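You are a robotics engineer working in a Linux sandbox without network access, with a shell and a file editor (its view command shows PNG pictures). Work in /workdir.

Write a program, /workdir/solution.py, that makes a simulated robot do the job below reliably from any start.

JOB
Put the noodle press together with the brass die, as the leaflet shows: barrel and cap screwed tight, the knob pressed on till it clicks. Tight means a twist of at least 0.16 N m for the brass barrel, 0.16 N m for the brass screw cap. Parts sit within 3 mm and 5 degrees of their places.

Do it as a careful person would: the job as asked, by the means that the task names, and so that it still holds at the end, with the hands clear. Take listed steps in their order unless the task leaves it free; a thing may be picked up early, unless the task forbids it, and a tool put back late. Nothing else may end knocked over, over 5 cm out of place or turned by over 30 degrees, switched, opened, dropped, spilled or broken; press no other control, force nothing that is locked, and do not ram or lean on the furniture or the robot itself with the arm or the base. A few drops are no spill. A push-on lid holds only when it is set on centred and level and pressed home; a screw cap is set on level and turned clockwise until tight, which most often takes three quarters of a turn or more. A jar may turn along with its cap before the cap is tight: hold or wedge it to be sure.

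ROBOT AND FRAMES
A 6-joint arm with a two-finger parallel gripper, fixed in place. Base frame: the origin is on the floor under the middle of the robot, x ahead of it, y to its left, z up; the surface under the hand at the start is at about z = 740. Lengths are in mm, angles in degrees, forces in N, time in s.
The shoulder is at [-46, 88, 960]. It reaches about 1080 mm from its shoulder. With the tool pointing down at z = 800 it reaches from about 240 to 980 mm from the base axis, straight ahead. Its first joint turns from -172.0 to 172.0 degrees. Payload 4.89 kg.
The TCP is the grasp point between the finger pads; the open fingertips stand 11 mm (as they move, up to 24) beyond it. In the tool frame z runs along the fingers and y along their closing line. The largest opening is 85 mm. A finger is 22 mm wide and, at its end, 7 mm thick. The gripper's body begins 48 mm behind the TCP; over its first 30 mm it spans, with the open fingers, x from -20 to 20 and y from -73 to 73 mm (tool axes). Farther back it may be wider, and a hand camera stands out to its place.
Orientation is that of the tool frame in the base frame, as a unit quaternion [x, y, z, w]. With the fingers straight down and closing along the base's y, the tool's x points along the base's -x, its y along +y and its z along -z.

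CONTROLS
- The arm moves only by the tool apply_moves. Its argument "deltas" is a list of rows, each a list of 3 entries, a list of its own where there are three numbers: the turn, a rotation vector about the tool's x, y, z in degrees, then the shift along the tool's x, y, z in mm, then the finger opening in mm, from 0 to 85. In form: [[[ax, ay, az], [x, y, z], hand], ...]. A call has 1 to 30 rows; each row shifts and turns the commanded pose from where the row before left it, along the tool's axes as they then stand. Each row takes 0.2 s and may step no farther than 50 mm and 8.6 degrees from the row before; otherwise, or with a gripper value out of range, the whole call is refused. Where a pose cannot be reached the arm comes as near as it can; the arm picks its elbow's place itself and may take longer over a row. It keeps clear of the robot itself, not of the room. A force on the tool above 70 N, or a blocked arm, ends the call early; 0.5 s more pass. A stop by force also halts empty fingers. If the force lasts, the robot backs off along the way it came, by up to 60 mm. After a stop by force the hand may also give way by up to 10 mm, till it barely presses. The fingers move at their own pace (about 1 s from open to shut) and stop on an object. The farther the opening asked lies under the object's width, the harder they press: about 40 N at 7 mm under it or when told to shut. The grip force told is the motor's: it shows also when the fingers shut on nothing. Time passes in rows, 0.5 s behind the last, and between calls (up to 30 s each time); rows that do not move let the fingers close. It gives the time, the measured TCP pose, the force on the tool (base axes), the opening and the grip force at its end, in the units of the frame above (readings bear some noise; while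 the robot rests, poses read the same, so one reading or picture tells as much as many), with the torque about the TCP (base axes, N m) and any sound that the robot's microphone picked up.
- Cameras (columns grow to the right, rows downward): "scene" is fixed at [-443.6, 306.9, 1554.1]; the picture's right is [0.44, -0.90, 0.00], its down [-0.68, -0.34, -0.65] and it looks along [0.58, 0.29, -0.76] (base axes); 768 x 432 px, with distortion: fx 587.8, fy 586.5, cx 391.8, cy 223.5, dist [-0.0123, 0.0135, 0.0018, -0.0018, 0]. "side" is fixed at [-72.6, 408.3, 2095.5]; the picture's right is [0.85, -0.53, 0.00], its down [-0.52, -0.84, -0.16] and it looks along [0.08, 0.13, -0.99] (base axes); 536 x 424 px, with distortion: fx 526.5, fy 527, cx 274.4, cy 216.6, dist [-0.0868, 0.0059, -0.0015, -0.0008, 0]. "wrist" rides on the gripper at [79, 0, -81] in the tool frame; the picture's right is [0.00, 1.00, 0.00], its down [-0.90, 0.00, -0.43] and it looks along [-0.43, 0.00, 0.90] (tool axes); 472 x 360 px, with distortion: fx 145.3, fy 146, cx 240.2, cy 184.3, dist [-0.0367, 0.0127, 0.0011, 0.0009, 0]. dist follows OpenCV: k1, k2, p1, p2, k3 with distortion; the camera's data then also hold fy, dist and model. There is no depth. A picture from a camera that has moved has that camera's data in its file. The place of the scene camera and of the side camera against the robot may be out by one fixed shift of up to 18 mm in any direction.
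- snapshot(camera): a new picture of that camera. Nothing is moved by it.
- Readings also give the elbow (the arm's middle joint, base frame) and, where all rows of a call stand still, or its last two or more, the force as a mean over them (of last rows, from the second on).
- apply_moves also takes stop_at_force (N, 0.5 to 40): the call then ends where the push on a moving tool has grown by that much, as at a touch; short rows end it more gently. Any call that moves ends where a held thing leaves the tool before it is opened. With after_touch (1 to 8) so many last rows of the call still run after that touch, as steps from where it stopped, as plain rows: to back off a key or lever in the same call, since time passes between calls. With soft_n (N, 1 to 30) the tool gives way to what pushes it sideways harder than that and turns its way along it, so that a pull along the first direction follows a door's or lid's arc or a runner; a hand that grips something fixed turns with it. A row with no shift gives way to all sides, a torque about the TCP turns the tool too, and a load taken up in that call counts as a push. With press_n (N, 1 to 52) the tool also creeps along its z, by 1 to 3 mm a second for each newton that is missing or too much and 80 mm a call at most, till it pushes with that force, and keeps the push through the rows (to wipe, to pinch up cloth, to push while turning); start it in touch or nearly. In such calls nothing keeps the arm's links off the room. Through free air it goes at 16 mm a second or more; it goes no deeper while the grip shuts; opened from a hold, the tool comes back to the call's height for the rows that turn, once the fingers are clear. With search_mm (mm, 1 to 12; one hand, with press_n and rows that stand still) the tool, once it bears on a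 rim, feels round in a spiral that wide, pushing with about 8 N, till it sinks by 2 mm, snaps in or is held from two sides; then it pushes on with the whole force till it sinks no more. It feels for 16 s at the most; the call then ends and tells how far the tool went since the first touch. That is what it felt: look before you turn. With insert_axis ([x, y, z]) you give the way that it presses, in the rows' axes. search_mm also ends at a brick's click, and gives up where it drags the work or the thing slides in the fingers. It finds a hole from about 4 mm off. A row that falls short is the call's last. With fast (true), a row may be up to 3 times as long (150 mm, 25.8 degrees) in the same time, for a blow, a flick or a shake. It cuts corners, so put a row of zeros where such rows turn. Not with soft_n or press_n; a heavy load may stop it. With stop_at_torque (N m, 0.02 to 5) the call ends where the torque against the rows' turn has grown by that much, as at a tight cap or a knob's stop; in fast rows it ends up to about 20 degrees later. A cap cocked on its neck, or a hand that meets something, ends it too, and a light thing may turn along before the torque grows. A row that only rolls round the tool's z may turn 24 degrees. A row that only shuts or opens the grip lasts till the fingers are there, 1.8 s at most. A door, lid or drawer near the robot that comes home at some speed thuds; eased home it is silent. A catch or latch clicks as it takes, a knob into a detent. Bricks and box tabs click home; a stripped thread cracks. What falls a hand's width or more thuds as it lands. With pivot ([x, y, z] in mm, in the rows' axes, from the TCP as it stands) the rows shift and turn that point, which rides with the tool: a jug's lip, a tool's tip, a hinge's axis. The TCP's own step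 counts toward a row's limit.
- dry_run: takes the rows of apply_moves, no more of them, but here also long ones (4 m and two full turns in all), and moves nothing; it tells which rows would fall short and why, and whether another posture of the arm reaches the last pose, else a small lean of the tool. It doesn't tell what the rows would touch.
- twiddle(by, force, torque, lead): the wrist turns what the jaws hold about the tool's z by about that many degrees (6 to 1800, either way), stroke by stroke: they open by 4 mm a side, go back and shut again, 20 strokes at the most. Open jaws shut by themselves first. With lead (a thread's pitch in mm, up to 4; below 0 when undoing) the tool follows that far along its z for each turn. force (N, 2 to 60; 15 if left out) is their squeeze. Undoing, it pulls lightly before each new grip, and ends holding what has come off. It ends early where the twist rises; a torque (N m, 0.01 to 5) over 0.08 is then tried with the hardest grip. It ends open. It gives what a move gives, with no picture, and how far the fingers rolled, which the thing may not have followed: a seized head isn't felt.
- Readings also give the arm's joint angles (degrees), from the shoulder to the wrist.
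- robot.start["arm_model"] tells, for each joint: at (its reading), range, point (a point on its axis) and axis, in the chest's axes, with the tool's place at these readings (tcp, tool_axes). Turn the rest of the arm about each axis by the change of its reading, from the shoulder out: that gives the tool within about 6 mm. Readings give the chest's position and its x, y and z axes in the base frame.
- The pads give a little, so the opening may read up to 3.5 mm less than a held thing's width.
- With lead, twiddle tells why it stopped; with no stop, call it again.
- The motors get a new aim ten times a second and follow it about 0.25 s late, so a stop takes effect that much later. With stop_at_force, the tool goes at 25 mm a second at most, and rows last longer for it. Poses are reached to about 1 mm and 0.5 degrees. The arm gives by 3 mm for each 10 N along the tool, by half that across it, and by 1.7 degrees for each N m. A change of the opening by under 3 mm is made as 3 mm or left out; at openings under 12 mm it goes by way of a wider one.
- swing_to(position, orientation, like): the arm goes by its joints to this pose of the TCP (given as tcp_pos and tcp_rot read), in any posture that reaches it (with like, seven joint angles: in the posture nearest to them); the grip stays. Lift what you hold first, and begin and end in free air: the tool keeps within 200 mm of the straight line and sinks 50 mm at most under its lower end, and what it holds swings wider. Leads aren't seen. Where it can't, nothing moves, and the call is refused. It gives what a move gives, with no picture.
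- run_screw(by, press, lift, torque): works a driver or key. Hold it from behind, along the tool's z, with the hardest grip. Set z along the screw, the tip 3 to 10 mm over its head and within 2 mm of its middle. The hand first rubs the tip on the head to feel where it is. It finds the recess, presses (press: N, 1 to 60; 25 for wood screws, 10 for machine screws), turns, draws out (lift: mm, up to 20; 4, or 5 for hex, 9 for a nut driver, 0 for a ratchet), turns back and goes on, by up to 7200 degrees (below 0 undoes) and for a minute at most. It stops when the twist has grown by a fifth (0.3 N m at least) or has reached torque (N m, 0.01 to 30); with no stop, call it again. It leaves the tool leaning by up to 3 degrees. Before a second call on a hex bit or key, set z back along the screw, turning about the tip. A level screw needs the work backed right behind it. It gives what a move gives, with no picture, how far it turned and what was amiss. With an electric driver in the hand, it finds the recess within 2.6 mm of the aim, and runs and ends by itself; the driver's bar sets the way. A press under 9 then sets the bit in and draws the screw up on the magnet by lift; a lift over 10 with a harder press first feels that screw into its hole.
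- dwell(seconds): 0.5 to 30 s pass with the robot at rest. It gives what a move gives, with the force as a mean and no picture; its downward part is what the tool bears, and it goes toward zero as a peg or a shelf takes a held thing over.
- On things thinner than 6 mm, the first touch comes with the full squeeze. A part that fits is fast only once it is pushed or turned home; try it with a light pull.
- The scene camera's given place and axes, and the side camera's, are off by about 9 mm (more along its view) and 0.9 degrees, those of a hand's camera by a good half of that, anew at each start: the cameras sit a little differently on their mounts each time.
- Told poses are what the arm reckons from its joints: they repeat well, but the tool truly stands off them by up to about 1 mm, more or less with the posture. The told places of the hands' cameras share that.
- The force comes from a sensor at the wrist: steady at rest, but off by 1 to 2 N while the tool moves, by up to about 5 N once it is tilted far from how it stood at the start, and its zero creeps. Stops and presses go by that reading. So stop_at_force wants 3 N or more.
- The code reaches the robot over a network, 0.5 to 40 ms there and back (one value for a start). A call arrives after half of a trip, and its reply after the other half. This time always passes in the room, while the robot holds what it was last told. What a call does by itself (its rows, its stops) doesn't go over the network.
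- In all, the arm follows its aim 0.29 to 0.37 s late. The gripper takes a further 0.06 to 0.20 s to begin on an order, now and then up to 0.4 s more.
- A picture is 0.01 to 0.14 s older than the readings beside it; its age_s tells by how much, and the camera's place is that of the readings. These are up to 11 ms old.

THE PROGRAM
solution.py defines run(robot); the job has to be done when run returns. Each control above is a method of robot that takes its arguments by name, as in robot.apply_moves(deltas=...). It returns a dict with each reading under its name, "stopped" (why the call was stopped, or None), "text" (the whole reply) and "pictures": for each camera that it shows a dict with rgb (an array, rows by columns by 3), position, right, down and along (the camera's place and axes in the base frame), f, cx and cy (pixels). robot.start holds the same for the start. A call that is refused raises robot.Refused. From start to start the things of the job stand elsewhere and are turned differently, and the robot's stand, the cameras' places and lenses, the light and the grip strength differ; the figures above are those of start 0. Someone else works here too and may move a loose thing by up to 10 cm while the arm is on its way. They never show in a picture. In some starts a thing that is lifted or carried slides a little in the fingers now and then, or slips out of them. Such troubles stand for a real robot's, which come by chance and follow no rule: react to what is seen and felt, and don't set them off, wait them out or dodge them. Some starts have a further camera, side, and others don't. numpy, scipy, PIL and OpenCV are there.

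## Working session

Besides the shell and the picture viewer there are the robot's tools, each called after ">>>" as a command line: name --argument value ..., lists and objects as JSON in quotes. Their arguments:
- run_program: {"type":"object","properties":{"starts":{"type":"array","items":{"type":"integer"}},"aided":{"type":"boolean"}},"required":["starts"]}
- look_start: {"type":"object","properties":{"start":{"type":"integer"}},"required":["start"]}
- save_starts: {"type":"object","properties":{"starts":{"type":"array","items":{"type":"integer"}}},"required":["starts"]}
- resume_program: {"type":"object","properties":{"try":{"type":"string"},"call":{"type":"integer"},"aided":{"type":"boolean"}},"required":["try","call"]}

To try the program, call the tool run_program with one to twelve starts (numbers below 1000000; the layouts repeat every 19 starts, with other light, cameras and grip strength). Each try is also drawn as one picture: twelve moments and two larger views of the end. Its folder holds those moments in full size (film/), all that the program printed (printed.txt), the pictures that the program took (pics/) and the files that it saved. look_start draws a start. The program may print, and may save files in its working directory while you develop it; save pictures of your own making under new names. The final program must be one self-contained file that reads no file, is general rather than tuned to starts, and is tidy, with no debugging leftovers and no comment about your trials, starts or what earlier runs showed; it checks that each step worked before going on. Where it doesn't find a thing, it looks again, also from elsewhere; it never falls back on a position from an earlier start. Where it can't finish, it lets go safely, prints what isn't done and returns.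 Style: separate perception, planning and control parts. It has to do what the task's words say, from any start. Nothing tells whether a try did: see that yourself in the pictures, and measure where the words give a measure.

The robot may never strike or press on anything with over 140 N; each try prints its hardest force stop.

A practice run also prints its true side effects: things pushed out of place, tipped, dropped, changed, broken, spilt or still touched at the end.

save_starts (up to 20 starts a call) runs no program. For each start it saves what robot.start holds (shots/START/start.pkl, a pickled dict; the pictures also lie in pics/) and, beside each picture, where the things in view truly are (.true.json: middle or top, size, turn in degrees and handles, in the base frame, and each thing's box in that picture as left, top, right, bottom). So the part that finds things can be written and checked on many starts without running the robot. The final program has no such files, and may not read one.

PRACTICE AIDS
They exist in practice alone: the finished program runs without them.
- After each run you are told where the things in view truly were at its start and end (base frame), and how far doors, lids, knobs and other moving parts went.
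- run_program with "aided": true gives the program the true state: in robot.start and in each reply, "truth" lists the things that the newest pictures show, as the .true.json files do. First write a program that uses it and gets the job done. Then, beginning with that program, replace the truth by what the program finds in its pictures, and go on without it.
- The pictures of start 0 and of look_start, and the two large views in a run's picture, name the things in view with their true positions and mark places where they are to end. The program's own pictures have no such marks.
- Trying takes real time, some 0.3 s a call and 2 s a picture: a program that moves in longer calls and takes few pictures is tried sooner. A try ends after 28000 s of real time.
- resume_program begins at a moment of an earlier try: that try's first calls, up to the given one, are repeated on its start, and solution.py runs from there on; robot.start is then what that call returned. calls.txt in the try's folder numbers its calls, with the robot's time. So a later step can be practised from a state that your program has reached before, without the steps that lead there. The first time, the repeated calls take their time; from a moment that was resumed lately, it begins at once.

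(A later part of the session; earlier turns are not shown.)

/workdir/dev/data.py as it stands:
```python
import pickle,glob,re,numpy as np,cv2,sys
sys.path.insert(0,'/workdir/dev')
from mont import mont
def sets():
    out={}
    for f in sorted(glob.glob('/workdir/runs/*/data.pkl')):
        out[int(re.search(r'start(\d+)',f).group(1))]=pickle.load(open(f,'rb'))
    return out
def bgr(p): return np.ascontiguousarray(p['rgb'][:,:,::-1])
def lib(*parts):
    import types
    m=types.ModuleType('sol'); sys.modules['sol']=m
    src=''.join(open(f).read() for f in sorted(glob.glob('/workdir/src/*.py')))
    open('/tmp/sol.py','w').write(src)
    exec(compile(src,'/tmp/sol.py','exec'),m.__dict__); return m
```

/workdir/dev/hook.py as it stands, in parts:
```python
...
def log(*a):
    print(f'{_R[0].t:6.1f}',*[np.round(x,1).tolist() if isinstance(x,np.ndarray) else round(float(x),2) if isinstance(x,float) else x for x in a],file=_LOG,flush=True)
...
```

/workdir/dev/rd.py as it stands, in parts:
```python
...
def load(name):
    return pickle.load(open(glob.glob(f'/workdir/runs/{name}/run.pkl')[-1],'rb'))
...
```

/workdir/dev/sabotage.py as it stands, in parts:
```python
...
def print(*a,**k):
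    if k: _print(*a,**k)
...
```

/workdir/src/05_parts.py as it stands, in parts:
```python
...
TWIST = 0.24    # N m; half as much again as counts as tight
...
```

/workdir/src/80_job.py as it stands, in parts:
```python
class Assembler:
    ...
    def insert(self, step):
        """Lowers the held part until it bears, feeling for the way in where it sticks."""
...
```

```bash
cd /workdir && cat > dev/lg.sh <<'EOF'
#!/bin/bash
# compact log: drops routine force-stop lines
grep -v "stop_at_force': [0-9.]*} .*changed by as much" runs/$1/log.txt | sed -e "s/'force': 30, //" -e 's/the twist at the wrist rose to the torque asked for/TWIST/' -e 's/fingers rolled/rolled/' | cut -c1-${2:-200}
EOF
chmod +x dev/lg.sh; dev/lg.sh 019_start54; echo; dev/lg.sh 019_start42
```

```text
  28.0 get_bearings #18 p9 [0.4, 1.1, -3.6, -0.2, -0.0, -0.2] [98.9, 663.3, 740.0] ([98.0, 664.0, 781.0], 0, -158.0) {'cap': 0.98, 'stand': 0.98, 'knob': 0.92, 'barrel': 0.89, 'brass die': 0.86, 'plun
  28.0 MODE ('none',)
  42.5 locate #21 p10 brass die 90.0 [-128.5, 860.3, 0.0] 0.98 ([-129.0, 861.0, 745.0], 0, -164.0)
  51.7 pick #28 p12 43.6 [-0.2, 0.0, 26.1] pitch 0.24 spin -90.1
  61.4 bring #33 p14 [99.0, 663.5, 740.0] ([98.0, 664.0, 781.0], 0, -158.0) held ([98.0, 664.0, 840.0], 1, 88.0)
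  65.1 insert #34 p14 78.9 [98.4, 663.5, 845.0]
  78.4    # 41 apply_moves {'press_n': 15.0} [99.4, 663.6, 851.5] F [-1.1, -3.4, 15.8] Tz -0.03 o 0.0  []
  81.7 press_home #44 p14 brass die 87.2 88.0
  86.8 locate #48 p15 barrel -3.3 [58.9, 820.9, 266.7] 0.95 ([58.0, 822.0, 768.0], 93, -93.0)
 100.0 pick #55 p17 50.8 [-51.3, -0.0, 6.9] pitch 93.06 spin -5.9
 115.9 set_down #60 p17 [15.2, 809.6, 835.0] -3.3 [19.0, 823.5, 253.5]
 119.7 locate #63 p18 barrel -3.3 [16.6, 823.9, 254.0] 0.97 ([16.0, 825.0, 768.0], 93, -165.0)
 125.4 assemble/pick #66 p19 TROUBLE Trouble the barrel is not where it was seen
 131.7 locate #70 p20 barrel -3.3 [16.7, 824.1, 253.9] 0.96 ([16.0, 825.0, 768.0], 93, -165.0)
 145.4 pick #77 p22 50.8 [-39.0, -0.0, 42.5] pitch 49.99 spin 9.3
 159.8 set_down #82 p22 [-27.1, 787.0, 850.3] 90.0 [-21.0, 783.5, 516.1]
 165.3 locate #85 p23 barrel 90.0 [-19.9, 783.3, 516.1] 0.94 ([-20.0, 784.0, 777.0], 0, 162.0)
 176.8 pick #92 p25 50.8 [0.6, -0.0, 61.3] pitch -0.08 spin -0.2
 176.8    look_pose [99.0, 663.5, 740.0] 903.3 [119.4, 739.8, 953.3] margin 22.0
 184.4 bring #97 p27 [99.0, 663.3, 740.0] ([98.0, 664.0, 781.0], 0, -158.0) held ([99.0, 664.0, 877.0], 0, 151.0)
 187.8 insert #98 p27 82.3 [98.7, 663.7, 883.6]
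 241.2    # 99 twiddle {'by': 720.0, 'torque': 0.24, 'lead': 1.7} [98.8, 663.6, 880.1] F [-0.1, -0.1, 0.5] Tz 0.01 o 64.4  ['rolled: 720.0']
 279.5    # 100 twiddle {'by': 720.0, 'torque': 0.24, 'lead': 1.7} [98.9, 663.3, 878.4] F [0.1, 0.2, 0.4] Tz -0.01 o 64.0 TWIST ['rolled: 354.0']
 289.8 press_home #107 p27 barrel 152.3 153.0
 294.9 locate #111 p28 plunger 90.0 [275.6, 761.0, 0.0] 1.0 ([275.0, 762.0, 794.0], 0, -54.0)
 306.7 pick #118 p30 12.0 [1.0, -0.0, 104.8] pitch -0.28 spin 0.1
 306.7    look_pose [99.0, 663.3, 740.0] 1011.8 [119.5, 739.6, 1061.8] margin 22.0
 308.8    # 119 apply_moves {} [275.7, 761.0, 1061.8] F [0.5, 0.4, -0.5] Tz -0.02 o 0.0 stopped in row 8: the held thing left the tool; the commande ['heard: thud']
 308.8 assemble/bring #119 p30 TROUBLE Trouble the plunger slipped out of the fingers
 318.0 search #126 p32 plunger 180.0
 323.2 locate #129 p33 plunger -9.4 [400.0, 665.9, 280.2] 0.8 ([400.0, 666.0, 754.0], 99, -165.0)
 323.2    grasp margin -12.84 lean -8 roll 0
 338.4 assemble/pick #134 p34 TROUBLE Trouble the fingers missed the plunger
 346.9 locate #139 p35 plunger -9.4 [401.7, 665.4, 278.5] 0.75 ([402.0, 667.0, 754.0], 99, -167.0)
 346.9    grasp margin -14.75 lean 0 roll 0
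 362.1 assemble/pick #144 p36 TROUBLE Trouble the fingers missed the plunger
 380.5 locate #152 p38 plunger -9.4 [401.8, 665.7, 278.3] 0.76 ([402.0, 667.0, 754.0], 99, -167.0)
 380.5    grasp margin -11.52 lean -8 roll 0
 396.1 assemble/pick #157 p39 TROUBLE Trouble the fingers missed the plunger
 414.7 locate #165 p41 plunger -9.4 [401.9, 666.0, 278.4] 0.74 ([402.0, 667.0, 754.0], 99, -167.0)
 414.7    grasp margin -11.45 lean -8 roll 0
 430.1 assemble/pick #170 p42 TROUBLE Trouble the fingers missed the plunger
 448.5 locate #178 p44 plunger -9.4 [395.4, 664.8, 283.0] 0.77 ([396.0, 666.0, 754.0], 99, -168.0)
 448.5    grasp margin -10.26 lean 0 roll 22
 457.7 assemble/pick #182 p45 TROUBLE Trouble the fingers met something beside the plunger
 465.9 locate #187 p46 plunger -9.4 [395.5, 664.7, 283.1] 0.79 ([396.0, 666.0, 754.0], 99, -168.0)
 465.9    grasp margin -13.26 lean 0 roll -12
 475.4 assemble/pick #191 p47 TROUBLE Trouble the fingers met something beside the plunger
 483.9 locate #196 p48 plunger -9.4 [395.4, 665.3, 283.0] 0.78 ([396.0, 666.0, 754.0], 99, -168.0)
 483.9    grasp margin -10.26 lean 0 roll 22
 495.1 assemble/pick #200 p49 TROUBLE Trouble the fingers met something beside the plunger
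 505.2 locate #205 p50 plunger -9.4 [395.3, 664.9, 282.9] 0.76 ([396.0, 666.0, 754.0], 99, -168.0)
 505.2    grasp margin -13.41 lean 0 roll -12
 516.3 assemble/pick #209 p51 TROUBLE Trouble the fingers met something beside the plunger
 526.2 locate #214 p52 plunger -9.4 [395.4, 665.0, 283.1] 0.76 ([396.0, 666.0, 754.0], 99, -168.0)
 526.2    grasp margin -11.06 lean 14 roll 12
 534.9 assemble/pick #218 p53 TROUBLE Trouble the fingers met something beside the plunger
 534.9 assemble #218 p53 TROUBLE DeadEnd the plunger could not be fitted
 540.5 cpu 51.43

  29.9 get_bearings #18 p9 [-0.6, 4.3, 5.4, -0.2, 0.2, 0.2] [7.4, 768.8, 740.0] ([7.0, 769.0, 781.0], 0, 5.0) {'stand': 0.99, 'brass die': 0.98, 'barrel': 0.97, 'cap': 0.96, 'knob': 0.82, 'plunger': 0
  29.9 MODE ('tilt', 7.0)
  48.0 locate #21 p10 brass die 90.0 [-146.1, 669.1, 0.0] 1.0 ([-147.0, 670.0, 745.0], 0, -30.0)
  58.3 pick #28 p12 44.0 [-0.2, 0.0, 26.2] pitch -0.0 spin 19.8
  67.6 bring #33 p14 [7.7, 768.4, 740.0] ([7.0, 769.0, 781.0], 0, 5.0) held ([8.0, 770.0, 840.0], 0, -23.0)
  71.7 insert #34 p14 78.1 [7.5, 768.7, 844.3]
  85.8    # 41 apply_moves {'press_n': 15.0} [7.5, 768.2, 850.9] F [-0.2, -3.1, 16.1] Tz 0.01 o 0.0  []
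  89.4 press_home #44 p14 brass die 86.5 88.0
  95.2 locate #48 p15 barrel -3.3 [-191.3, 830.2, 204.4] 0.92 ([-192.0, 830.0, 768.0], 93, -156.0)
  95.2    grasp margin 2.09 lean 0 roll 0
 108.1 pick #55 p17 50.8 [-51.9, 0.0, 6.8] pitch 93.55 spin 74.5
 129.6 set_down #61 p17 [-182.2, 596.7, 834.3] -3.3 [-192.3, 608.4, 310.8]
 133.8 locate #64 p18 barrel -3.3 [-188.9, 610.0, 310.7] 0.98 ([-190.0, 611.0, 768.0], 93, 9.0)
 147.8 pick #71 p20 50.5 [-44.2, 0.0, 36.6] pitch 58.14 spin -33.7
 161.6 set_down #76 p20 [-195.3, 575.6, 850.1] 90.0 [-192.3, 568.4, 471.5]
 166.1 locate #79 p21 barrel 90.0 [-191.3, 567.7, 471.5] 1.0 ([-192.0, 568.0, 777.0], 0, 105.0)
 177.2 pick #86 p23 50.8 [-0.3, -0.0, 61.3] pitch -0.02 spin 0.0
 177.2    look_pose [7.7, 768.4, 740.0] 903.3 [16.1, 847.0, 953.3] margin 22.0
 185.7 bring #91 p25 [7.6, 769.1, 740.0] ([7.0, 769.0, 781.0], 0, 5.0) held ([7.0, 769.0, 878.0], 0, 88.0)
 187.6 SABOTAGE tilt
 190.5 insert #93 p25 84.97 [8.5, 776.5, 885.9]
 237.4    # 94 twiddle {'by': 720.0, 'torque': 0.24, 'lead': 1.7} [-4.5, 776.5, 889.6] F [-2.6, -8.0, 0.5] Tz 0.01 o 50.5 the arm has no room for the strokes ['rolled: 345.0']
 297.1    # 95 twiddle {'by': 720.0, 'torque': 0.24, 'lead': 1.7} [-14.5, 781.9, 895.3] F [0.2, -0.5, 0.2] Tz 0.01 o 64.5  ['rolled: 720.0']
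 336.2    # 96 twiddle {'by': 720.0, 'torque': 0.24, 'lead': 1.7} [-24.5, 781.1, 895.4] F [0.2, 0.0, 0.5] Tz 0.01 o 64.0 TWIST ['rolled: 200.0']
 348.4 press_home #103 p25 barrel None 153.0
 348.4 assemble/check_seat #103 p25 TROUBLE Trouble the barrel is not on the press
 375.7 search #117 p31 barrel 180.0
 408.5 search #129 p37 barrel 330.0
 432.4    look_pose [-77.7, 1253.6, 740.0] 985.0 [-117.0, 1185.0, 985.0] margin -inf
 432.4 search #137 p41 barrel 480.0
 462.4 search #151 p47 barrel 120.0
 491.8 search #163 p53 barrel 260.0
 527.6 search #177 p59 barrel 400.0
 527.6 assemble/locate #177 p59 TROUBLE DeadEnd the barrel was not found
 531.8 cpu 64.93
```

```bash
cd /workdir && dev/lg.sh 019_start43 | tail -n +12
```

```text
 129.7 locate #63 p18 barrel -3.3 [-70.1, 583.0, 80.2] 0.94 ([-70.0, 583.0, 768.0], 93, 21.0)
 144.6 pick #70 p20 50.9 [37.0, 0.0, 45.8] pitch -46.01 spin 4.7
 159.7 set_down #75 p20 [-64.3, 580.7, 850.3] 90.0 [-72.3, 583.4, 519.8]
 165.1 locate #78 p21 barrel 90.0 [-70.9, 583.8, 519.8] 1.0 ([-72.0, 584.0, 777.0], 0, -14.0)
 177.2 pick #85 p23 50.9 [-0.2, 0.0, 60.6] pitch 0.16 spin 0.0
 177.2    look_pose [47.7, 783.4, 740.0] 902.6 [60.0, 861.4, 952.6] margin 22.0
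 185.5 bring #90 p25 [47.7, 783.3, 740.0] ([47.0, 783.0, 781.0], 0, 7.0) held ([48.0, 784.0, 877.0], 0, -22.0)
 189.1 insert #91 p25 82.8 [47.1, 783.3, 883.4]
 244.3    # 92 twiddle {'by': 720.0, 'torque': 0.24, 'lead': 1.7} [47.1, 783.3, 881.8] F [1.2, -0.1, 0.0] Tz 0.01 o 64.3  ['rolled: 720.0']
 283.9    # 93 twiddle {'by': 720.0, 'torque': 0.24, 'lead': 1.7} [46.8, 783.2, 880.4] F [0.8, 0.6, 1.0] Tz 0.01 o 64.3 TWIST ['rolled: 350.0']
 283.9 SABOTAGE undo
 353.9    # 94 twiddle {'by': -720.0, 'torque': 0.48, 'lead': -1.7} [46.9, 783.4, 883.9] F [0.9, 0.1, 1.5] Tz 0.0 o 64.3  ['rolled: -720.0']
 426.4    # 95 twiddle {'by': -720.0, 'torque': 0.48, 'lead': -1.7} [47.2, 784.0, 887.3] F [1.5, 0.0, 0.0] Tz -0.01 o 64.3  ['rolled: -720.0']
 496.1    # 96 twiddle {'by': -720.0, 'torque': 0.48, 'lead': -1.7} [47.0, 785.0, 891.0] F [0.5, 0.5, 0.5] Tz -0.01 o 64.3  ['rolled: -720.0']
 565.5    # 97 twiddle {'by': -720.0, 'torque': 0.48, 'lead': -1.7} [47.3, 785.2, 895.7] F [1.6, 0.9, 0.3] Tz -0.01 o 64.0  ['rolled: -720.0']
 581.5 set_down #105 p25 [-72.4, 623.6, 850.5] 90.0 [-72.3, 623.3, 459.9]
 584.6 locate #108 p26 barrel 90.0 [-71.7, 623.7, 459.9] 1.0 ([-72.0, 624.0, 777.0], 0, 1.0)
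 597.1 pick #115 p28 50.9 [-0.0, -0.0, 61.1] pitch 0.16 spin -0.2
 597.1    look_pose [47.7, 783.3, 740.0] 903.1 [60.0, 861.4, 953.1] margin 22.0
 605.4 bring #120 p30 [47.6, 783.3, 740.0] ([47.0, 783.0, 781.0], 0, 4.0) held ([48.0, 783.0, 878.0], 0, -8.0)
 609.0 insert #121 p30 82.5 [46.9, 783.3, 883.6]
 664.5    # 122 twiddle {'by': 720.0, 'torque': 0.24, 'lead': 1.7} [47.3, 783.9, 881.7] F [1.1, 0.0, 0.5] Tz 0.0 o 64.3  ['rolled: 720.0']
 705.0    # 123 twiddle {'by': 720.0, 'torque': 0.24, 'lead': 1.7} [47.1, 783.6, 881.2] F [0.9, 0.5, 0.5] Tz -0.01 o 65.3 TWIST ['rolled: 350.0']
 715.8 press_home #130 p30 barrel 152.3 153.0
 720.3 locate #134 p31 plunger 90.0 [67.0, 595.2, 0.0] 1.0 ([66.0, 595.0, 794.0], 0, -150.0)
 730.9 pick #141 p33 12.0 [0.8, -0.0, 104.4] pitch -0.09 spin 0.2
 730.9    look_pose [47.6, 783.3, 740.0] 1011.4 [97.2, 844.7, 1061.4] margin 22.0
 739.5 bring #146 p35 [47.9, 783.5, 740.0] ([47.0, 783.0, 781.0], 0, 2.0) held ([48.0, 783.0, 959.0], 0, -175.0)
 751.5 insert #148 p35 88.0 [48.0, 783.9, 932.4]
 768.4    # 155 apply_moves {'press_n': 15.0} [47.6, 784.0, 959.8] F [0.8, -2.0, 16.4] Tz -0.01 o 0.0  []
 772.1 press_home #158 p35 plunger 195.5 196.0
 778.4 locate #162 p36 cap 90.0 [267.8, 851.4, 0.0] 1.0 ([268.0, 852.0, 747.0], 0, 119.0)
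 789.0 pick #169 p38 57.9 [0.0, 0.0, 23.9] pitch 0.13 spin 80.2
 789.0    look_pose [47.9, 783.5, 740.0] 973.9 [60.1, 861.5, 1023.9] margin 22.0
 798.7    held p40 [1.8, -2.1] 2.31 ([48.0, 783.0, 955.0], 0, -148.0)
 798.7 bring #174 p40 [47.7, 783.4, 740.0] ([47.0, 783.0, 781.0], 0, 2.0) held ([48.0, 783.0, 955.0], 0, -148.0)
 807.4 insert #176 p40 149.8 [47.5, 783.6, 913.7]
 862.7    # 177 twiddle {'by': 720.0, 'torque': 0.24, 'lead': 1.7} [47.5, 783.7, 913.7] F [0.4, 0.2, 1.8] Tz -0.01 o 73.3  ['rolled: 720.0']
 902.1    # 178 twiddle {'by': 720.0, 'torque': 0.24, 'lead': 1.7} [47.3, 783.6, 913.2] F [0.8, -0.7, 0.9] Tz -0.01 o 70.7 TWIST ['rolled: 350.0']
 902.1 SABOTAGE undo
 975.0    # 179 twiddle {'by': -720.0, 'torque': 0.48, 'lead': -1.7} [47.3, 783.7, 916.0] F [0.9, -0.1, 0.7] Tz -0.01 o 70.7  ['rolled: -720.0']
1049.3    # 180 twiddle {'by': -720.0, 'torque': 0.48, 'lead': -1.7} [46.7, 783.8, 919.3] F [0.8, 0.0, 0.5] Tz 0.0 o 70.7  ['rolled: -720.0']
1110.1    # 181 twiddle {'by': -720.0, 'torque': 0.48, 'lead': -1.7} [45.7, 783.2, 930.4] F [0.7, 0.0, 0.9] Tz -0.02 o 12.0 the grip shut on nothing ['rolled: -510.0']
1167.2    # 182 twiddle {'by': -720.0, 'torque': 0.48, 'lead': -1.7} [46.3, 784.0, 938.0] F [0.7, 0.5, 0.9] Tz -0.01 o 18.9  ['rolled: -720.0']
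1200.2 search #198 p46 cap 180.0
1232.3 search #210 p52 cap 330.0
1257.9    look_pose [40.1, 1263.3, 740.0] 985.0 [-5.4, 1198.7, 985.0] margin -inf
1257.9 search #220 p56 cap 480.0
1284.8 search #234 p62 cap 120.0
1323.1 search #250 p69 cap 260.0
1355.8 search #262 p75 cap 400.0
1355.8 assemble/locate #262 p75 TROUBLE DeadEnd the cap was not found
1359.8 cpu 77.33
```

```bash
cd /workdir && tail -20 dev/rd.py; cat dev/crops.py | head -30; python3 - <<'EOF'
import sys; sys.path.insert(0,'dev')
from rd import *
R=load('019_start54'); D=R['D']
ims=[]
for i in (32,33,34,36):
    ims.append(cv2.resize(D[i]['pic']['rgb'][...,::-1],None,fx=1.6,fy=1.6,interpolation=cv2.INTER_CUBIC))
cv2.imwrite('v/a.png',np.vstack([np.hstack(ims[:2]),np.hstack(ims[2:])]))
print({k:(v['centre'],v.get('size')) for k,v in D[34]['truth'].items()})
EOF
```

```text
import sys,time; sys.path.insert(0,'/workdir/dev')
from data import *
M=lib()
PARTS={s.part.name:s.part for s in M.STEPS}
def load(name):
    return pickle.load(open(glob.glob(f'/workdir/runs/{name}/run.pkl')[-1],'rb'))
def view(d,mount=None): return M.View(d['pic'],d['mount'] if mount is None else mount,M.placed(M.hand_spheres(d['opening']),d['pos'],d['rot']),d.get('tint'))
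def scene(R,upto):
    D=R['D']; first=[i for i,d in enumerate(D) if d['stand'] is not None][0]; m=D[first]['mount']
    sc=M.Scene(M.Pose(D[first]['stand'],M.UP)); vs=[view(d,m) for d in D[first-6:first]]
    for v in vs: sc.track(v)
    for v in vs: sc.chart(v)
    for d in D[first:upto+1]:
        if d['hold']: continue
        v=view(d); sc.track(v)
        if 'pick' not in d['name']: sc.chart(v)
    return sc
from rd import *
def crop(d,c,mm,size=170,label='',cls=None):
    v=view(d); c=np.array(c,float); p=v.project(c); dist=np.linalg.norm(v.position-c)
    if not(10<p[0]<460 and 10<p[1]<350 and v.clear[int(p[1]),int(p[0])]>.5): return None
    r=int(mm*145/dist)+3; out=[]
    for src in [bgr(d['pic'])]+([cv2.merge([(v.classes[k]*255).astype(np.uint8) for k in cls])] if cls else []):
        im=cv2.copyMakeBorder(src,200,200,200,200,0)[int(p[1])+200-r:int(p[1])+200+r,int(p[0])+200-r:int(p[0])+200+r]
        im=cv2.resize(im,(size,size),interpolation=cv2.INTER_CUBIC); cv2.putText(im,f'{label} {dist:.0f}',(2,12),0,.45,(255,255,0),1); out.append(im)
    return np.vstack(out)
{'press stand': ([98.0, 664.0, 781.0], [136.0, 136.0, 83.0]), 'brass noodle die': ([98.0, 664.0, 823.0], [44.0, 44.0, 10.0]), 'plunger': ([400.0, 666.0, 754.0], [44.0, 44.0, 108.0]), 'brass barrel': ([98.0, 664.0, 856.0], [58.0, 58.0, 75.0]), 'brass screw cap': ([165.0, 800.0, 747.0], [58.0, 58.0, 14.0]), 'red knob': ([328.0, 690.0, 755.0], [40.0, 40.0, 30.0]), 'steel ribbon die': ([-120.0, 695.0, 745.0], [44.0, 44.0, 10.0]), 'long green strip': ([490.0, 690.0, 764.0], [225.0, 4.0, 40.0]), 'noodle press leaflet': ([183.0, 991.0, 873.0], [420.0, 193.0, 265.0]), 'dough trough': ([-360.0, 865.0, 775.0], [220.0, 460.0, 70.0]), 'proving grid leaflet': ([650.0, 959.0, 873.0], [420.0, 193.0, 265.0]), 'slotted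 pan': ([650.0, 690.0, 754.0], [234.0, 192.0, 28.0]), 'short blue strip': ([846.0, 690.0, 764.0], [183.0, 4.0, 40.0])}
```

View /workdir/v/a.png

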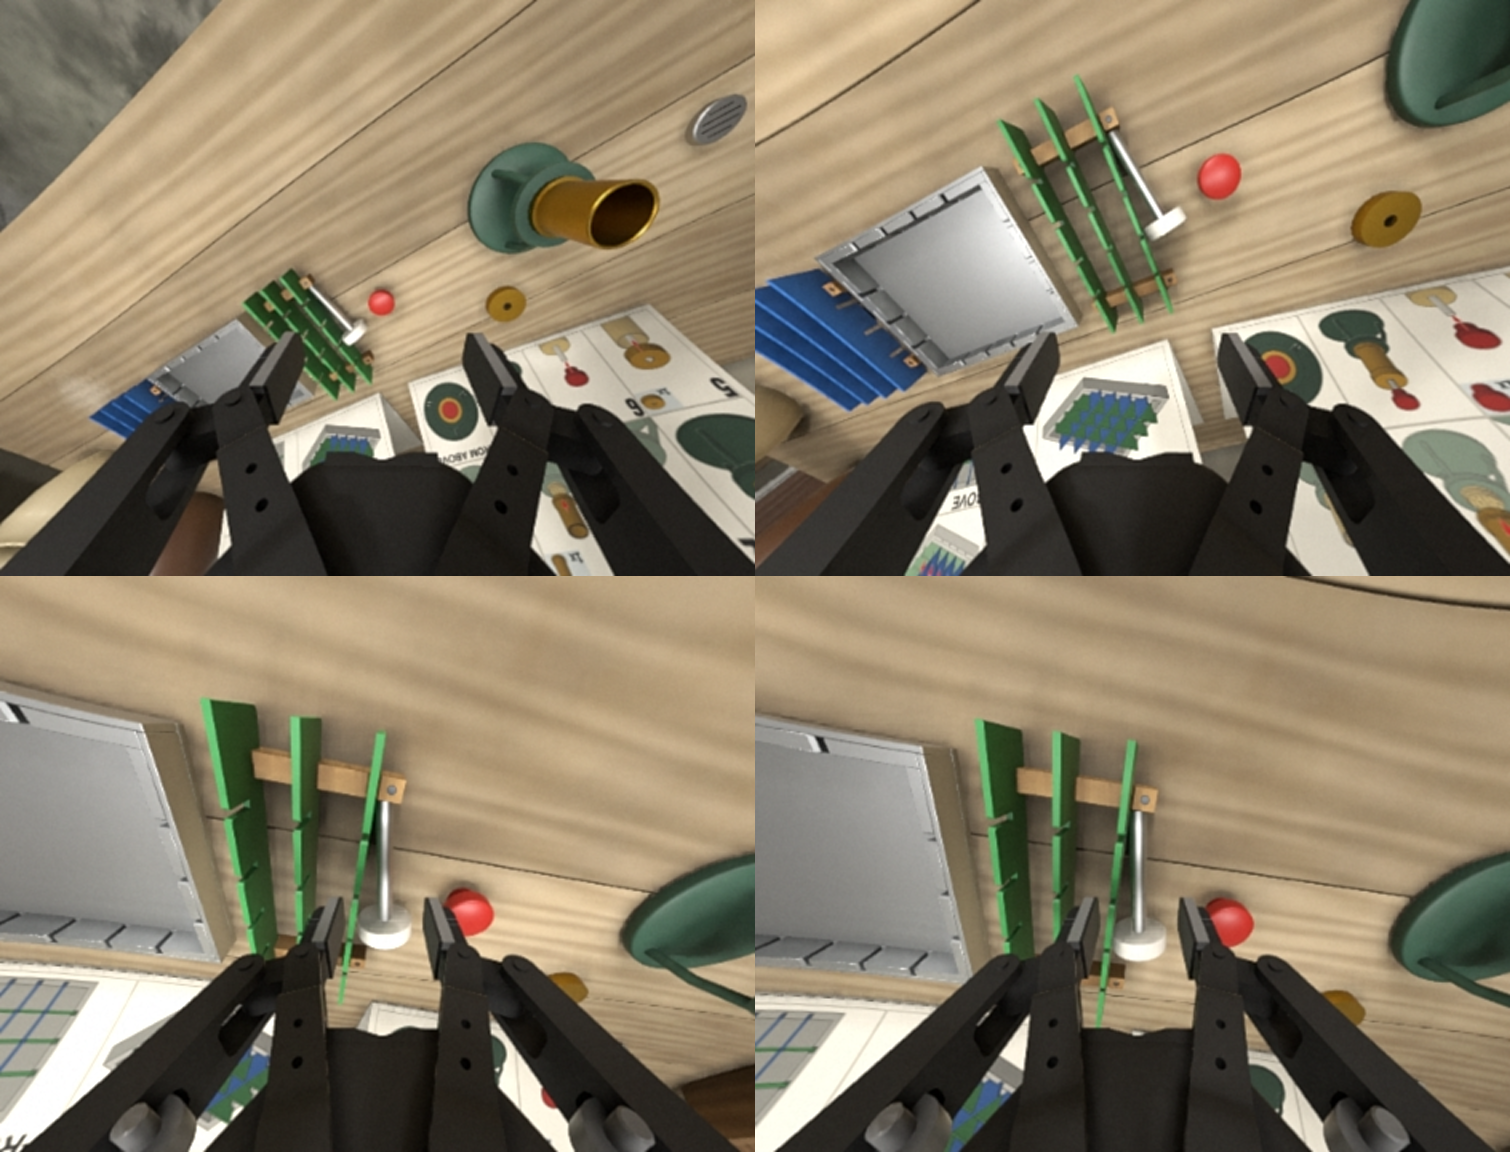

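```bash
cd /workdir && for f in runs/0*/log.txt; do grep -H -B2 -A6 "left the tool" $f | grep -v "^--" | grep -E "pick #|left the tool|locate #" | sed -e 's/runs\///' -e 's/\/log.txt//' | cut -c1-150; done | head -80
```

```text
013_start38- 186.4 locate #92 p23 barrel 90.0 [-209.0, 544.1, 513.6] 1.0 ([-209.0, 544.0, 777.0], 0, -53.0)
013_start38: 195.2    # 99 apply_moves {} [-209.6, 544.2, 850.7] F [-0.2, -0.2, -0.1] Tz 0.01 o 38.8 stopped in row 7: the held thing left the tool; t
013_start38: 197.6 pick #99 p25 TROUBLE a move fell short (stopped in row 7: the held thing left the tool; the commanded pose is now the measured one)
013_start38- 210.4 locate #107 p27 barrel 90.0 [-206.0, 551.6, 0.0] 1.0 ([-206.0, 551.0, 777.0], 0, -48.0)
013_start38- 214.1 pick #110 p28 TROUBLE the barrel is not where it was seen
013_start38- 219.0 locate #115 p29 barrel 90.0 [-191.0, 499.3, 0.0] 1.0 ([-191.0, 499.0, 777.0], 0, -49.0)
013_start38- 559.3 pick #203 p46 39.5 [0.5, -0.0, 30.7] pitch -0.15 spin 10.1
013_start38: 561.7    # 205 apply_moves {} [63.6, 707.1, 981.0] F [0.2, -0.5, -0.1] Tz 0.0 o 28.1 stopped in row 9: the held thing left the tool; the 
013_start38: 564.1 bring #205 p46 TROUBLE a move fell short (stopped in row 9: the held thing left the tool; the commanded pose is now the measured on
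013_start38- 600.6 locate #230 p56 TROUBLE the knob was not found
013_start44- 440.5 locate #142 p32 knob 90.0 [732.0, 315.0, 0.0] 1.0 ([732.0, 316.0, 755.0], 0, 80.0)
013_start44: 449.6    # 149 apply_moves {} [732.2, 315.8, 805.9] F [0.3, -0.2, -0.3] Tz -0.01 o 28.2 stopped in row 6: the held thing left the tool; t
013_start44: 451.2 pick #149 p34 TROUBLE a move fell short (stopped in row 6: the held thing left the tool; the commanded pose is now the measured one
013_start44- 478.6 locate #166 p40 TROUBLE the knob was not found
015_start46-  41.0 locate #21 p10 cap 90.0 [76.0, 515.5, 0.0] 1.0 ([76.0, 516.0, 747.0], 0, 161.0)
015_start46:  51.4    # 28 apply_moves {} [76.2, 515.4, 788.7] F [-1.1, -1.1, -0.4] Tz -0.01 o 46.5 stopped in row 6: the held thing left the tool; th
015_start46-  51.4 pick #28 p12 TROUBLE the cap slipped out of the fingers
015_start46-  63.1 locate #36 p14 cap 90.0 [75.5, 515.3, 0.0] 1.0 ([75.0, 515.0, 747.0], 0, 161.0)
015_start46-  73.6 pick #43 p16 58.3 [-0.0, 0.0, 24.0] pitch 0.09 spin 0.0
015_start46- 110.6 locate #61 p21 cap 90.0 [-175.6, 500.4, 0.0] 1.0 ([-176.0, 500.0, 747.0], 0, -86.0)
015_start46- 137.2 locate #77 p24 brass die 90.0 [-2.2, 606.2, 0.0] 1.0 ([-3.0, 606.0, 745.0], 0, 103.0)
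015_start46- 146.8 pick #84 p26 44.0 [0.7, -0.0, 27.0] pitch 0.09 spin -0.2
015_start46: 148.1    # 85 apply_moves {} [-2.4, 606.4, 836.0] F [-0.8, 0.3, 0.1] Tz -0.01 o 31.3 stopped in row 4: the held thing left the tool; the 
015_start46- 154.4 locate #90 p27 knob -90.0 [116.3, 613.8, 0.0] 0.98 ([116.0, 614.0, 755.0], 0, -43.0)
015_start46- 167.2 pick #97 p29 39.7 [-13.9, 0.0, 8.2] pitch 137.49 spin 21.2
015_start46- 188.5 locate #105 p30 knob -5.7 [132.3, 589.8, 40.9] 1.0 ([131.0, 590.0, 760.0], 96, -49.0)
015_start46- 202.0 pick #112 p32 39.7 [13.3, 0.0, 26.3] pitch -41.87 spin 12.9
017_start49- 611.5 locate #310 p79 cap 90.0 [112.5, 582.7, 0.0] 1.0 ([113.0, 582.0, 747.0], 0, -38.0)
017_start49: 622.6    # 317 apply_moves {} [112.6, 582.7, 789.5] F [0.5, -0.3, -0.9] Tz 0.0 o 46.5 stopped in row 6: the held thing left the tool; the
017_start49- 622.6 pick #317 p81 TROUBLE the cap slipped out of the fingers
017_start49- 635.3 locate #325 p83 cap 90.0 [104.9, 584.9, 0.0] 1.0 ([105.0, 585.0, 747.0], 0, -38.0)
017_start49- 646.2 pick #332 p85 58.3 [-0.3, -0.0, 24.0] pitch -0.07 spin 0.0
017_start50- 210.2 locate #115 p40 knob -5.7 [212.5, 383.5, 140.3] 0.98 ([212.0, 384.0, 760.0], 96, -137.0)
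017_start50- 226.3 pick #122 p42 39.6 [13.2, -0.0, 25.0] pitch -42.16 spin -51.2
017_start50: 231.8    # 124 apply_moves {} [214.3, 378.9, 792.6] F [1.9, 0.0, 1.8] Tz 0.21 o 28.1 stopped in row 2: the held thing left the tool; the 
017_start50- 276.8 locate #145 p49 knob 28.0 [217.8, 378.1, 106.1] 1.0 ([217.0, 378.0, 758.0], 62, -93.0)
017_start50- 291.2 pick #152 p51 39.1 [9.3, 0.0, 27.9] pitch -29.84 spin -39.2
017_start51- 254.4 locate #128 p38 barrel 90.0 [-3.7, 536.8, 0.0] 1.0 ([-4.0, 537.0, 777.0], 0, -148.0)
017_start51: 265.9    # 135 apply_moves {} [-4.0, 536.2, 850.3] F [0.0, 0.0, 0.1] Tz 0.01 o 39.2 stopped in row 7: the held thing left the tool; the c
017_start51- 265.9 pick #135 p40 TROUBLE the barrel slipped out of the fingers
017_start51- 277.2 locate #143 p42 barrel 90.0 [-3.3, 536.4, 0.0] 1.0 ([-4.0, 537.0, 777.0], 0, -147.0)
017_start51: 288.7    # 150 apply_moves {} [-3.4, 535.8, 850.9] F [-0.3, 0.0, -0.5] Tz 0.01 o 39.2 stopped in row 7: the held thing left the tool; the
017_start51- 288.7 pick #150 p44 TROUBLE the barrel slipped out of the fingers
017_start51- 300.8 locate #158 p46 barrel -3.3 [13.6, 621.1, 79.0] 0.93 ([13.0, 621.0, 768.0], 93, 166.0)
017_start51- 313.9 pick #165 p48 50.0 [51.9, 0.0, 7.0] pitch -93.14 spin 2.8
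017_start51- 465.0 locate #237 p62 barrel 90.0 [-43.0, 537.7, 376.7] 1.0 ([-43.0, 538.0, 777.0], 0, 94.0)
017_start51: 476.5    # 244 apply_moves {} [-43.4, 537.6, 851.0] F [-0.5, 0.4, -0.1] Tz 0.01 o 39.2 stopped in row 7: the held thing left the tool; th
017_start51- 476.5 pick #244 p64 TROUBLE the barrel slipped out of the fingers
017_start51- 488.6 locate #252 p66 barrel 90.0 [-46.1, 544.6, 0.0] 1.0 ([-46.0, 545.0, 777.0], 0, 98.0)
017_start51- 500.4 pick #259 p68 50.4 [-0.1, -0.0, 61.2] pitch -0.07 spin 0.1
017_start53- 295.2 locate #160 p50 knob -90.0 [-115.3, 670.8, 0.0] 1.0 ([-115.0, 671.0, 755.0], 180, 149.0)
017_start53- 309.4 pick #167 p52 39.6 [-3.0, -0.0, -2.6] pitch 172.23 spin -72.5
017_start53: 312.4    # 168 apply_moves {} [-98.5, 538.3, 806.1] F [-0.6, 0.9, 0.3] Tz -0.04 o 28.0 stopped in row 11: the held thing left the tool; t
017_start53- 325.3 locate #176 p54 knob 90.0 [-150.3, 612.6, 0.0] 0.88 ([-150.0, 613.0, 755.0], 0, -7.0)
017_start53- 340.5 pick #183 p56 39.6 [0.6, 0.0, 31.6] pitch 0.12 spin 160.1
017_start53- 437.9 locate #237 p72 cap 90.0 [-317.2, 418.1, 0.0] 1.0 ([-317.0, 418.0, 747.0], 0, -160.0)
017_start53: 448.8    # 244 apply_moves {} [-317.6, 417.8, 789.0] F [-0.1, 0.1, 0.3] Tz -0.01 o 46.4 stopped in row 6: the held thing left the tool; t
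017_start53- 448.8 pick #244 p74 TROUBLE the cap slipped out of the fingers
017_start53- 476.5 locate #258 p79 cap 90.0 [-316.4, 416.7, 0.0] 1.0 ([-316.0, 416.0, 747.0], 0, -160.0)
017_start53: 487.2    # 265 apply_moves {} [-316.3, 416.4, 788.1] F [-0.1, 0.0, 0.1] Tz -0.01 o 46.4 stopped in row 6: the held thing left the tool; t
017_start53- 487.2 pick #265 p81 TROUBLE the cap slipped out of the fingers
017_start53- 515.0 locate #279 p86 cap 90.0 [-316.3, 416.3, 0.0] 1.0 ([-316.0, 416.0, 747.0], 0, -161.0)
017_start53- 525.7 pick #286 p88 57.6 [0.5, 0.0, 24.2] pitch -0.12 spin 0.1
018_start49-  45.7 locate #22 p10 plunger 90.0 [318.8, 823.4, 0.0] 1.0 ([319.0, 823.0, 794.0], 0, -110.0)
018_start49:  57.5    # 29 apply_moves {} [318.9, 823.4, 883.6] F [0.5, 0.6, -0.3] Tz -0.01 o 0.0 stopped in row 6: the held thing left the tool; the 
018_start49-  57.5 pick #29 p12 TROUBLE the plunger slipped out of the fingers
018_start49-  76.1 locate #39 p15 plunger 90.0 [318.6, 822.7, 0.0] 1.0 ([319.0, 823.0, 794.0], 0, -114.0)
018_start49-  87.8 pick #46 p17 12.1 [0.6, -0.0, 103.5] pitch -0.23 spin 60.2
018_start49- 109.6 locate #58 p19 plunger 90.0 [-138.3, 595.4, 0.0] 1.0 ([-138.0, 595.0, 794.0], 0, -97.0)
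018_start49- 137.5 locate #75 p22 plunger 90.0 [-129.5, 599.5, 465.2] 1.0 ([-129.0, 599.0, 794.0], 0, -88.0)
018_start49- 149.3 pick #82 p24 12.1 [-0.6, 0.0, 103.9] pitch 0.01 spin 0.2
018_start49: 152.5    # 83 apply_moves {} [-141.7, 617.9, 883.9] F [0.5, 0.1, -1.6] Tz -0.03 o 0.0 stopped in row 13: the held thing left the tool; th
018_start49- 198.1 locate #101 p31 plunger -9.4 [-256.6, 550.9, 206.4] 0.82 ([-258.0, 551.0, 754.0], 99, -69.0)
018_start49- 212.4 pick #108 p33 11.5 [-59.4, 0.0, 5.6] pitch 99.43 spin 81.9
018_start49- 235.6 locate #116 p34 plunger -9.4 [-248.7, 559.0, 356.8] 0.76 ([-249.0, 559.0, 754.0], 99, 82.0)
018_start52-  46.1 locate #22 p10 plunger 90.0 [398.4, 282.5, 0.0] 1.0 ([399.0, 282.0, 794.0], 0, -97.0)
018_start52:  57.6    # 29 apply_moves {} [398.3, 282.1, 883.6] F [-0.2, 0.1, -0.2] Tz -0.02 o 0.0 stopped in row 6: the held thing left the tool; the
018_start52-  57.6 pick #29 p12 TROUBLE the plunger slipped out of the fingers
018_start52-  69.1 locate #37 p14 plunger 90.0 [398.5, 282.3, 0.0] 1.0 ([399.0, 282.0, 794.0], 0, -96.0)
018_start52-  80.7 pick #44 p16 12.0 [-0.2, 0.0, 104.3] pitch 0.11 spin -0.3
```

```bash
cd /workdir && for s in 39 51 55 56 57 59 60 63 64; do echo "== $s"; dev/lg.sh 019_start$s | grep -E "TROUBLE|held p|margin|search|SABOT|press_home|grip_again|Trace" | grep -v "look_pose.*margin 22" | cut -c1-130; done
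```

```text
== 39
  68.2 SABOTAGE let go
  83.3 press_home #45 p14 brass die 90.8 88.0
  89.4 grip_again #48 p14 43.5
  89.4 assemble/check_seat #48 p14 TROUBLE Trouble the brass die is not home
 150.4 press_home #82 p19 brass die 87.3 88.0
 245.3 SABOTAGE let go
 255.8 press_home #137 p30 barrel 156.9 153.0
 263.8 grip_again #140 p30 50.8
 368.4 press_home #149 p30 barrel 152.4 153.0
 425.4 press_home #177 p35 plunger 195.2 196.0
 451.5 SABOTAGE let go
 466.8 press_home #202 p40 cap None 159.0
 466.8 assemble/check_seat #202 p40 TROUBLE Trouble the cap is not on the press
 471.0 search #206 p41 cap 180.0
 622.1    # 271 apply_moves {'press_n': 8.0, 'search_mm': 4.0} [-8.7, 781.0, 949.2] F [-0.1, -1.0, 4.6] Tz 0.0 o 58.0  []
 640.7    # 273 apply_moves {'press_n': 8.0, 'search_mm': 4.0} [-13.1, 783.9, 948.9] F [-0.1, -1.2, 6.4] Tz 0.0 o 58.0  []
 642.0 assemble/insert #274 p56 TROUBLE Trouble the cap does not go in
 701.1    # 300 apply_moves {'press_n': 8.0, 'search_mm': 4.0} [-9.0, 780.7, 952.7] F [0.4, -1.3, 5.1] Tz 0.02 o 58.3  []
 720.2    # 302 apply_moves {'press_n': 8.0, 'search_mm': 4.0} [-8.8, 781.1, 946.1] F [0.6, -1.0, 5.1] Tz 0.0 o 58.3  []
 721.5 assemble/insert #303 p61 TROUBLE Trouble the cap does not go in
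 768.5    # 329 apply_moves {'press_n': 8.0, 'search_mm': 4.0} [-7.9, 780.5, 913.9] F [0.7, 0.0, -0.3] Tz 0.0 o 58.0 stopped in ro
 877.5 press_home #339 p66 cap 158.8 159.0
 900.4    held p70 [1.4, -1.2] 1.72 ([-2.0, 859.0, 964.0], 0, 148.0)
 904.0 SABOTAGE let go
 915.3 press_home #364 p71 knob None 214.0
 915.3 assemble/check_seat #364 p71 TROUBLE Trouble the knob is not on the press
 920.1 search #368 p72 knob 180.0
1035.9 press_home #425 p83 knob 213.5 214.0
== 51
  66.8 SABOTAGE let go
  82.4 press_home #45 p14 brass die 87.3 88.0
 136.9 assemble/bring #72 p20 TROUBLE Trouble the barrel slipped out of the fingers
 142.3 search #77 p21 barrel 180.0
 203.4 SABOTAGE let go
 213.8 press_home #116 p29 barrel 157.1 153.0
 221.7 grip_again #119 p29 50.4
 329.3 press_home #128 p29 barrel 152.5 153.0
 349.5 assemble/bring #141 p32 TROUBLE Trouble the plunger slipped out of the fingers
 355.7 search #146 p33 plunger 180.0
 448.8 SABOTAGE let go
 517.0 press_home #228 p49 plunger 195.5 196.0
 544.2 SABOTAGE let go
 557.2 press_home #253 p54 cap 163.4 159.0
 566.1 grip_again #256 p54 58.4
 679.5 press_home #265 p54 cap 158.8 159.0
 690.0 assemble/pick #272 p56 TROUBLE Trouble the knob is not where it was seen
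 716.0 SABOTAGE let go
 732.1 press_home #300 p61 knob 213.8 214.0
== 55
  84.8 press_home #44 p14 brass die 88.5 88.0
 125.5    grasp margin -6.58 lean 0 roll 22
 319.4 press_home #115 p28 barrel 153.6 153.0
 335.9 assemble/bring #127 p31 TROUBLE Trouble the plunger slipped out of the fingers
 352.9 search #138 p35 plunger 180.0
 441.6 press_home #180 p43 plunger 196.5 196.0
 580.4 press_home #207 p48 cap 159.8 159.0
 624.6 press_home #234 p53 knob 214.6 214.0
== 56
  82.8 press_home #44 p14 brass die 87.9 88.0
 293.0 press_home #101 p25 barrel 152.7 153.0
 348.2 press_home #129 p30 plunger 195.6 196.0
 486.2 press_home #156 p35 cap 159.0 159.0
 529.8 press_home #183 p40 knob 213.6 214.0
== 57
  78.9    # 35 apply_moves {'press_n': 8.0, 'search_mm': 4.0} [7.5, 658.4, 845.4] F [1.8, -0.4, 0.1] Tz 0.01 o 43.9 stopped in row
  97.1 press_home #46 p14 brass die 87.6 88.0
 143.1    grasp margin -4.83 lean 0 roll 22
 338.9 press_home #118 p28 barrel 152.6 153.0
 394.2 press_home #146 p33 plunger 195.4 196.0
 404.1 assemble/pick #153 p35 TROUBLE Trouble the cap is not where it was seen
 545.2 press_home #180 p40 cap 159.1 159.0
 590.7 press_home #207 p45 knob 213.9 214.0
== 59
  50.0    grasp margin 22.0 lean 14 roll 0
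 124.1 press_home #61 p17 brass die 87.5 88.0
 261.5 press_home #87 p22 barrel 152.5 153.0
 287.0    held p27 [-6.4, 3.0] 2.0 ([521.0, 544.0, 959.0], 0, 58.0)
 319.3 press_home #115 p27 plunger 195.7 196.0
 466.9 press_home #142 p32 cap 159.0 159.0
 513.6 press_home #169 p37 knob 213.9 214.0
== 60
  64.9 assemble/insert #34 p14 TROUBLE Trouble the brass die slipped out of the fingers
  77.3 press_home #43 p14 brass die 89.8 88.0
 212.1 press_home #69 p19 barrel 152.4 153.0
 240.8    held p25 [-5.3, 3.2] 2.38 ([823.0, 181.0, 958.0], 0, 178.0)
 272.6 press_home #100 p25 plunger 195.3 196.0
 412.3 press_home #127 p30 cap 158.8 159.0
 459.2 press_home #154 p35 knob 213.5 214.0
== 63
  84.4 press_home #44 p14 brass die 87.1 88.0
 140.1 assemble/pick #71 p20 TROUBLE Trouble the barrel slipped out of the fingers
 149.6 search #77 p21 barrel 180.0
 315.9 press_home #117 p29 barrel 152.4 153.0
 330.2 assemble/pick #128 p32 TROUBLE Trouble the plunger slipped out of the fingers
 337.6 search #134 p33 plunger 180.0
 391.9 press_home #161 p38 plunger 195.3 196.0
 535.0 press_home #188 p43 cap 158.7 159.0
 582.1 press_home #215 p48 knob 213.5 214.0
== 64
  86.8 press_home #44 p14 brass die 88.1 88.0
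 254.1 press_home #85 p22 barrel 153.1 153.0
 311.0 press_home #113 p27 plunger 196.1 196.0
 455.6 press_home #140 p32 cap 159.3 159.0
 500.9 press_home #167 p37 knob 214.3 214.0
```

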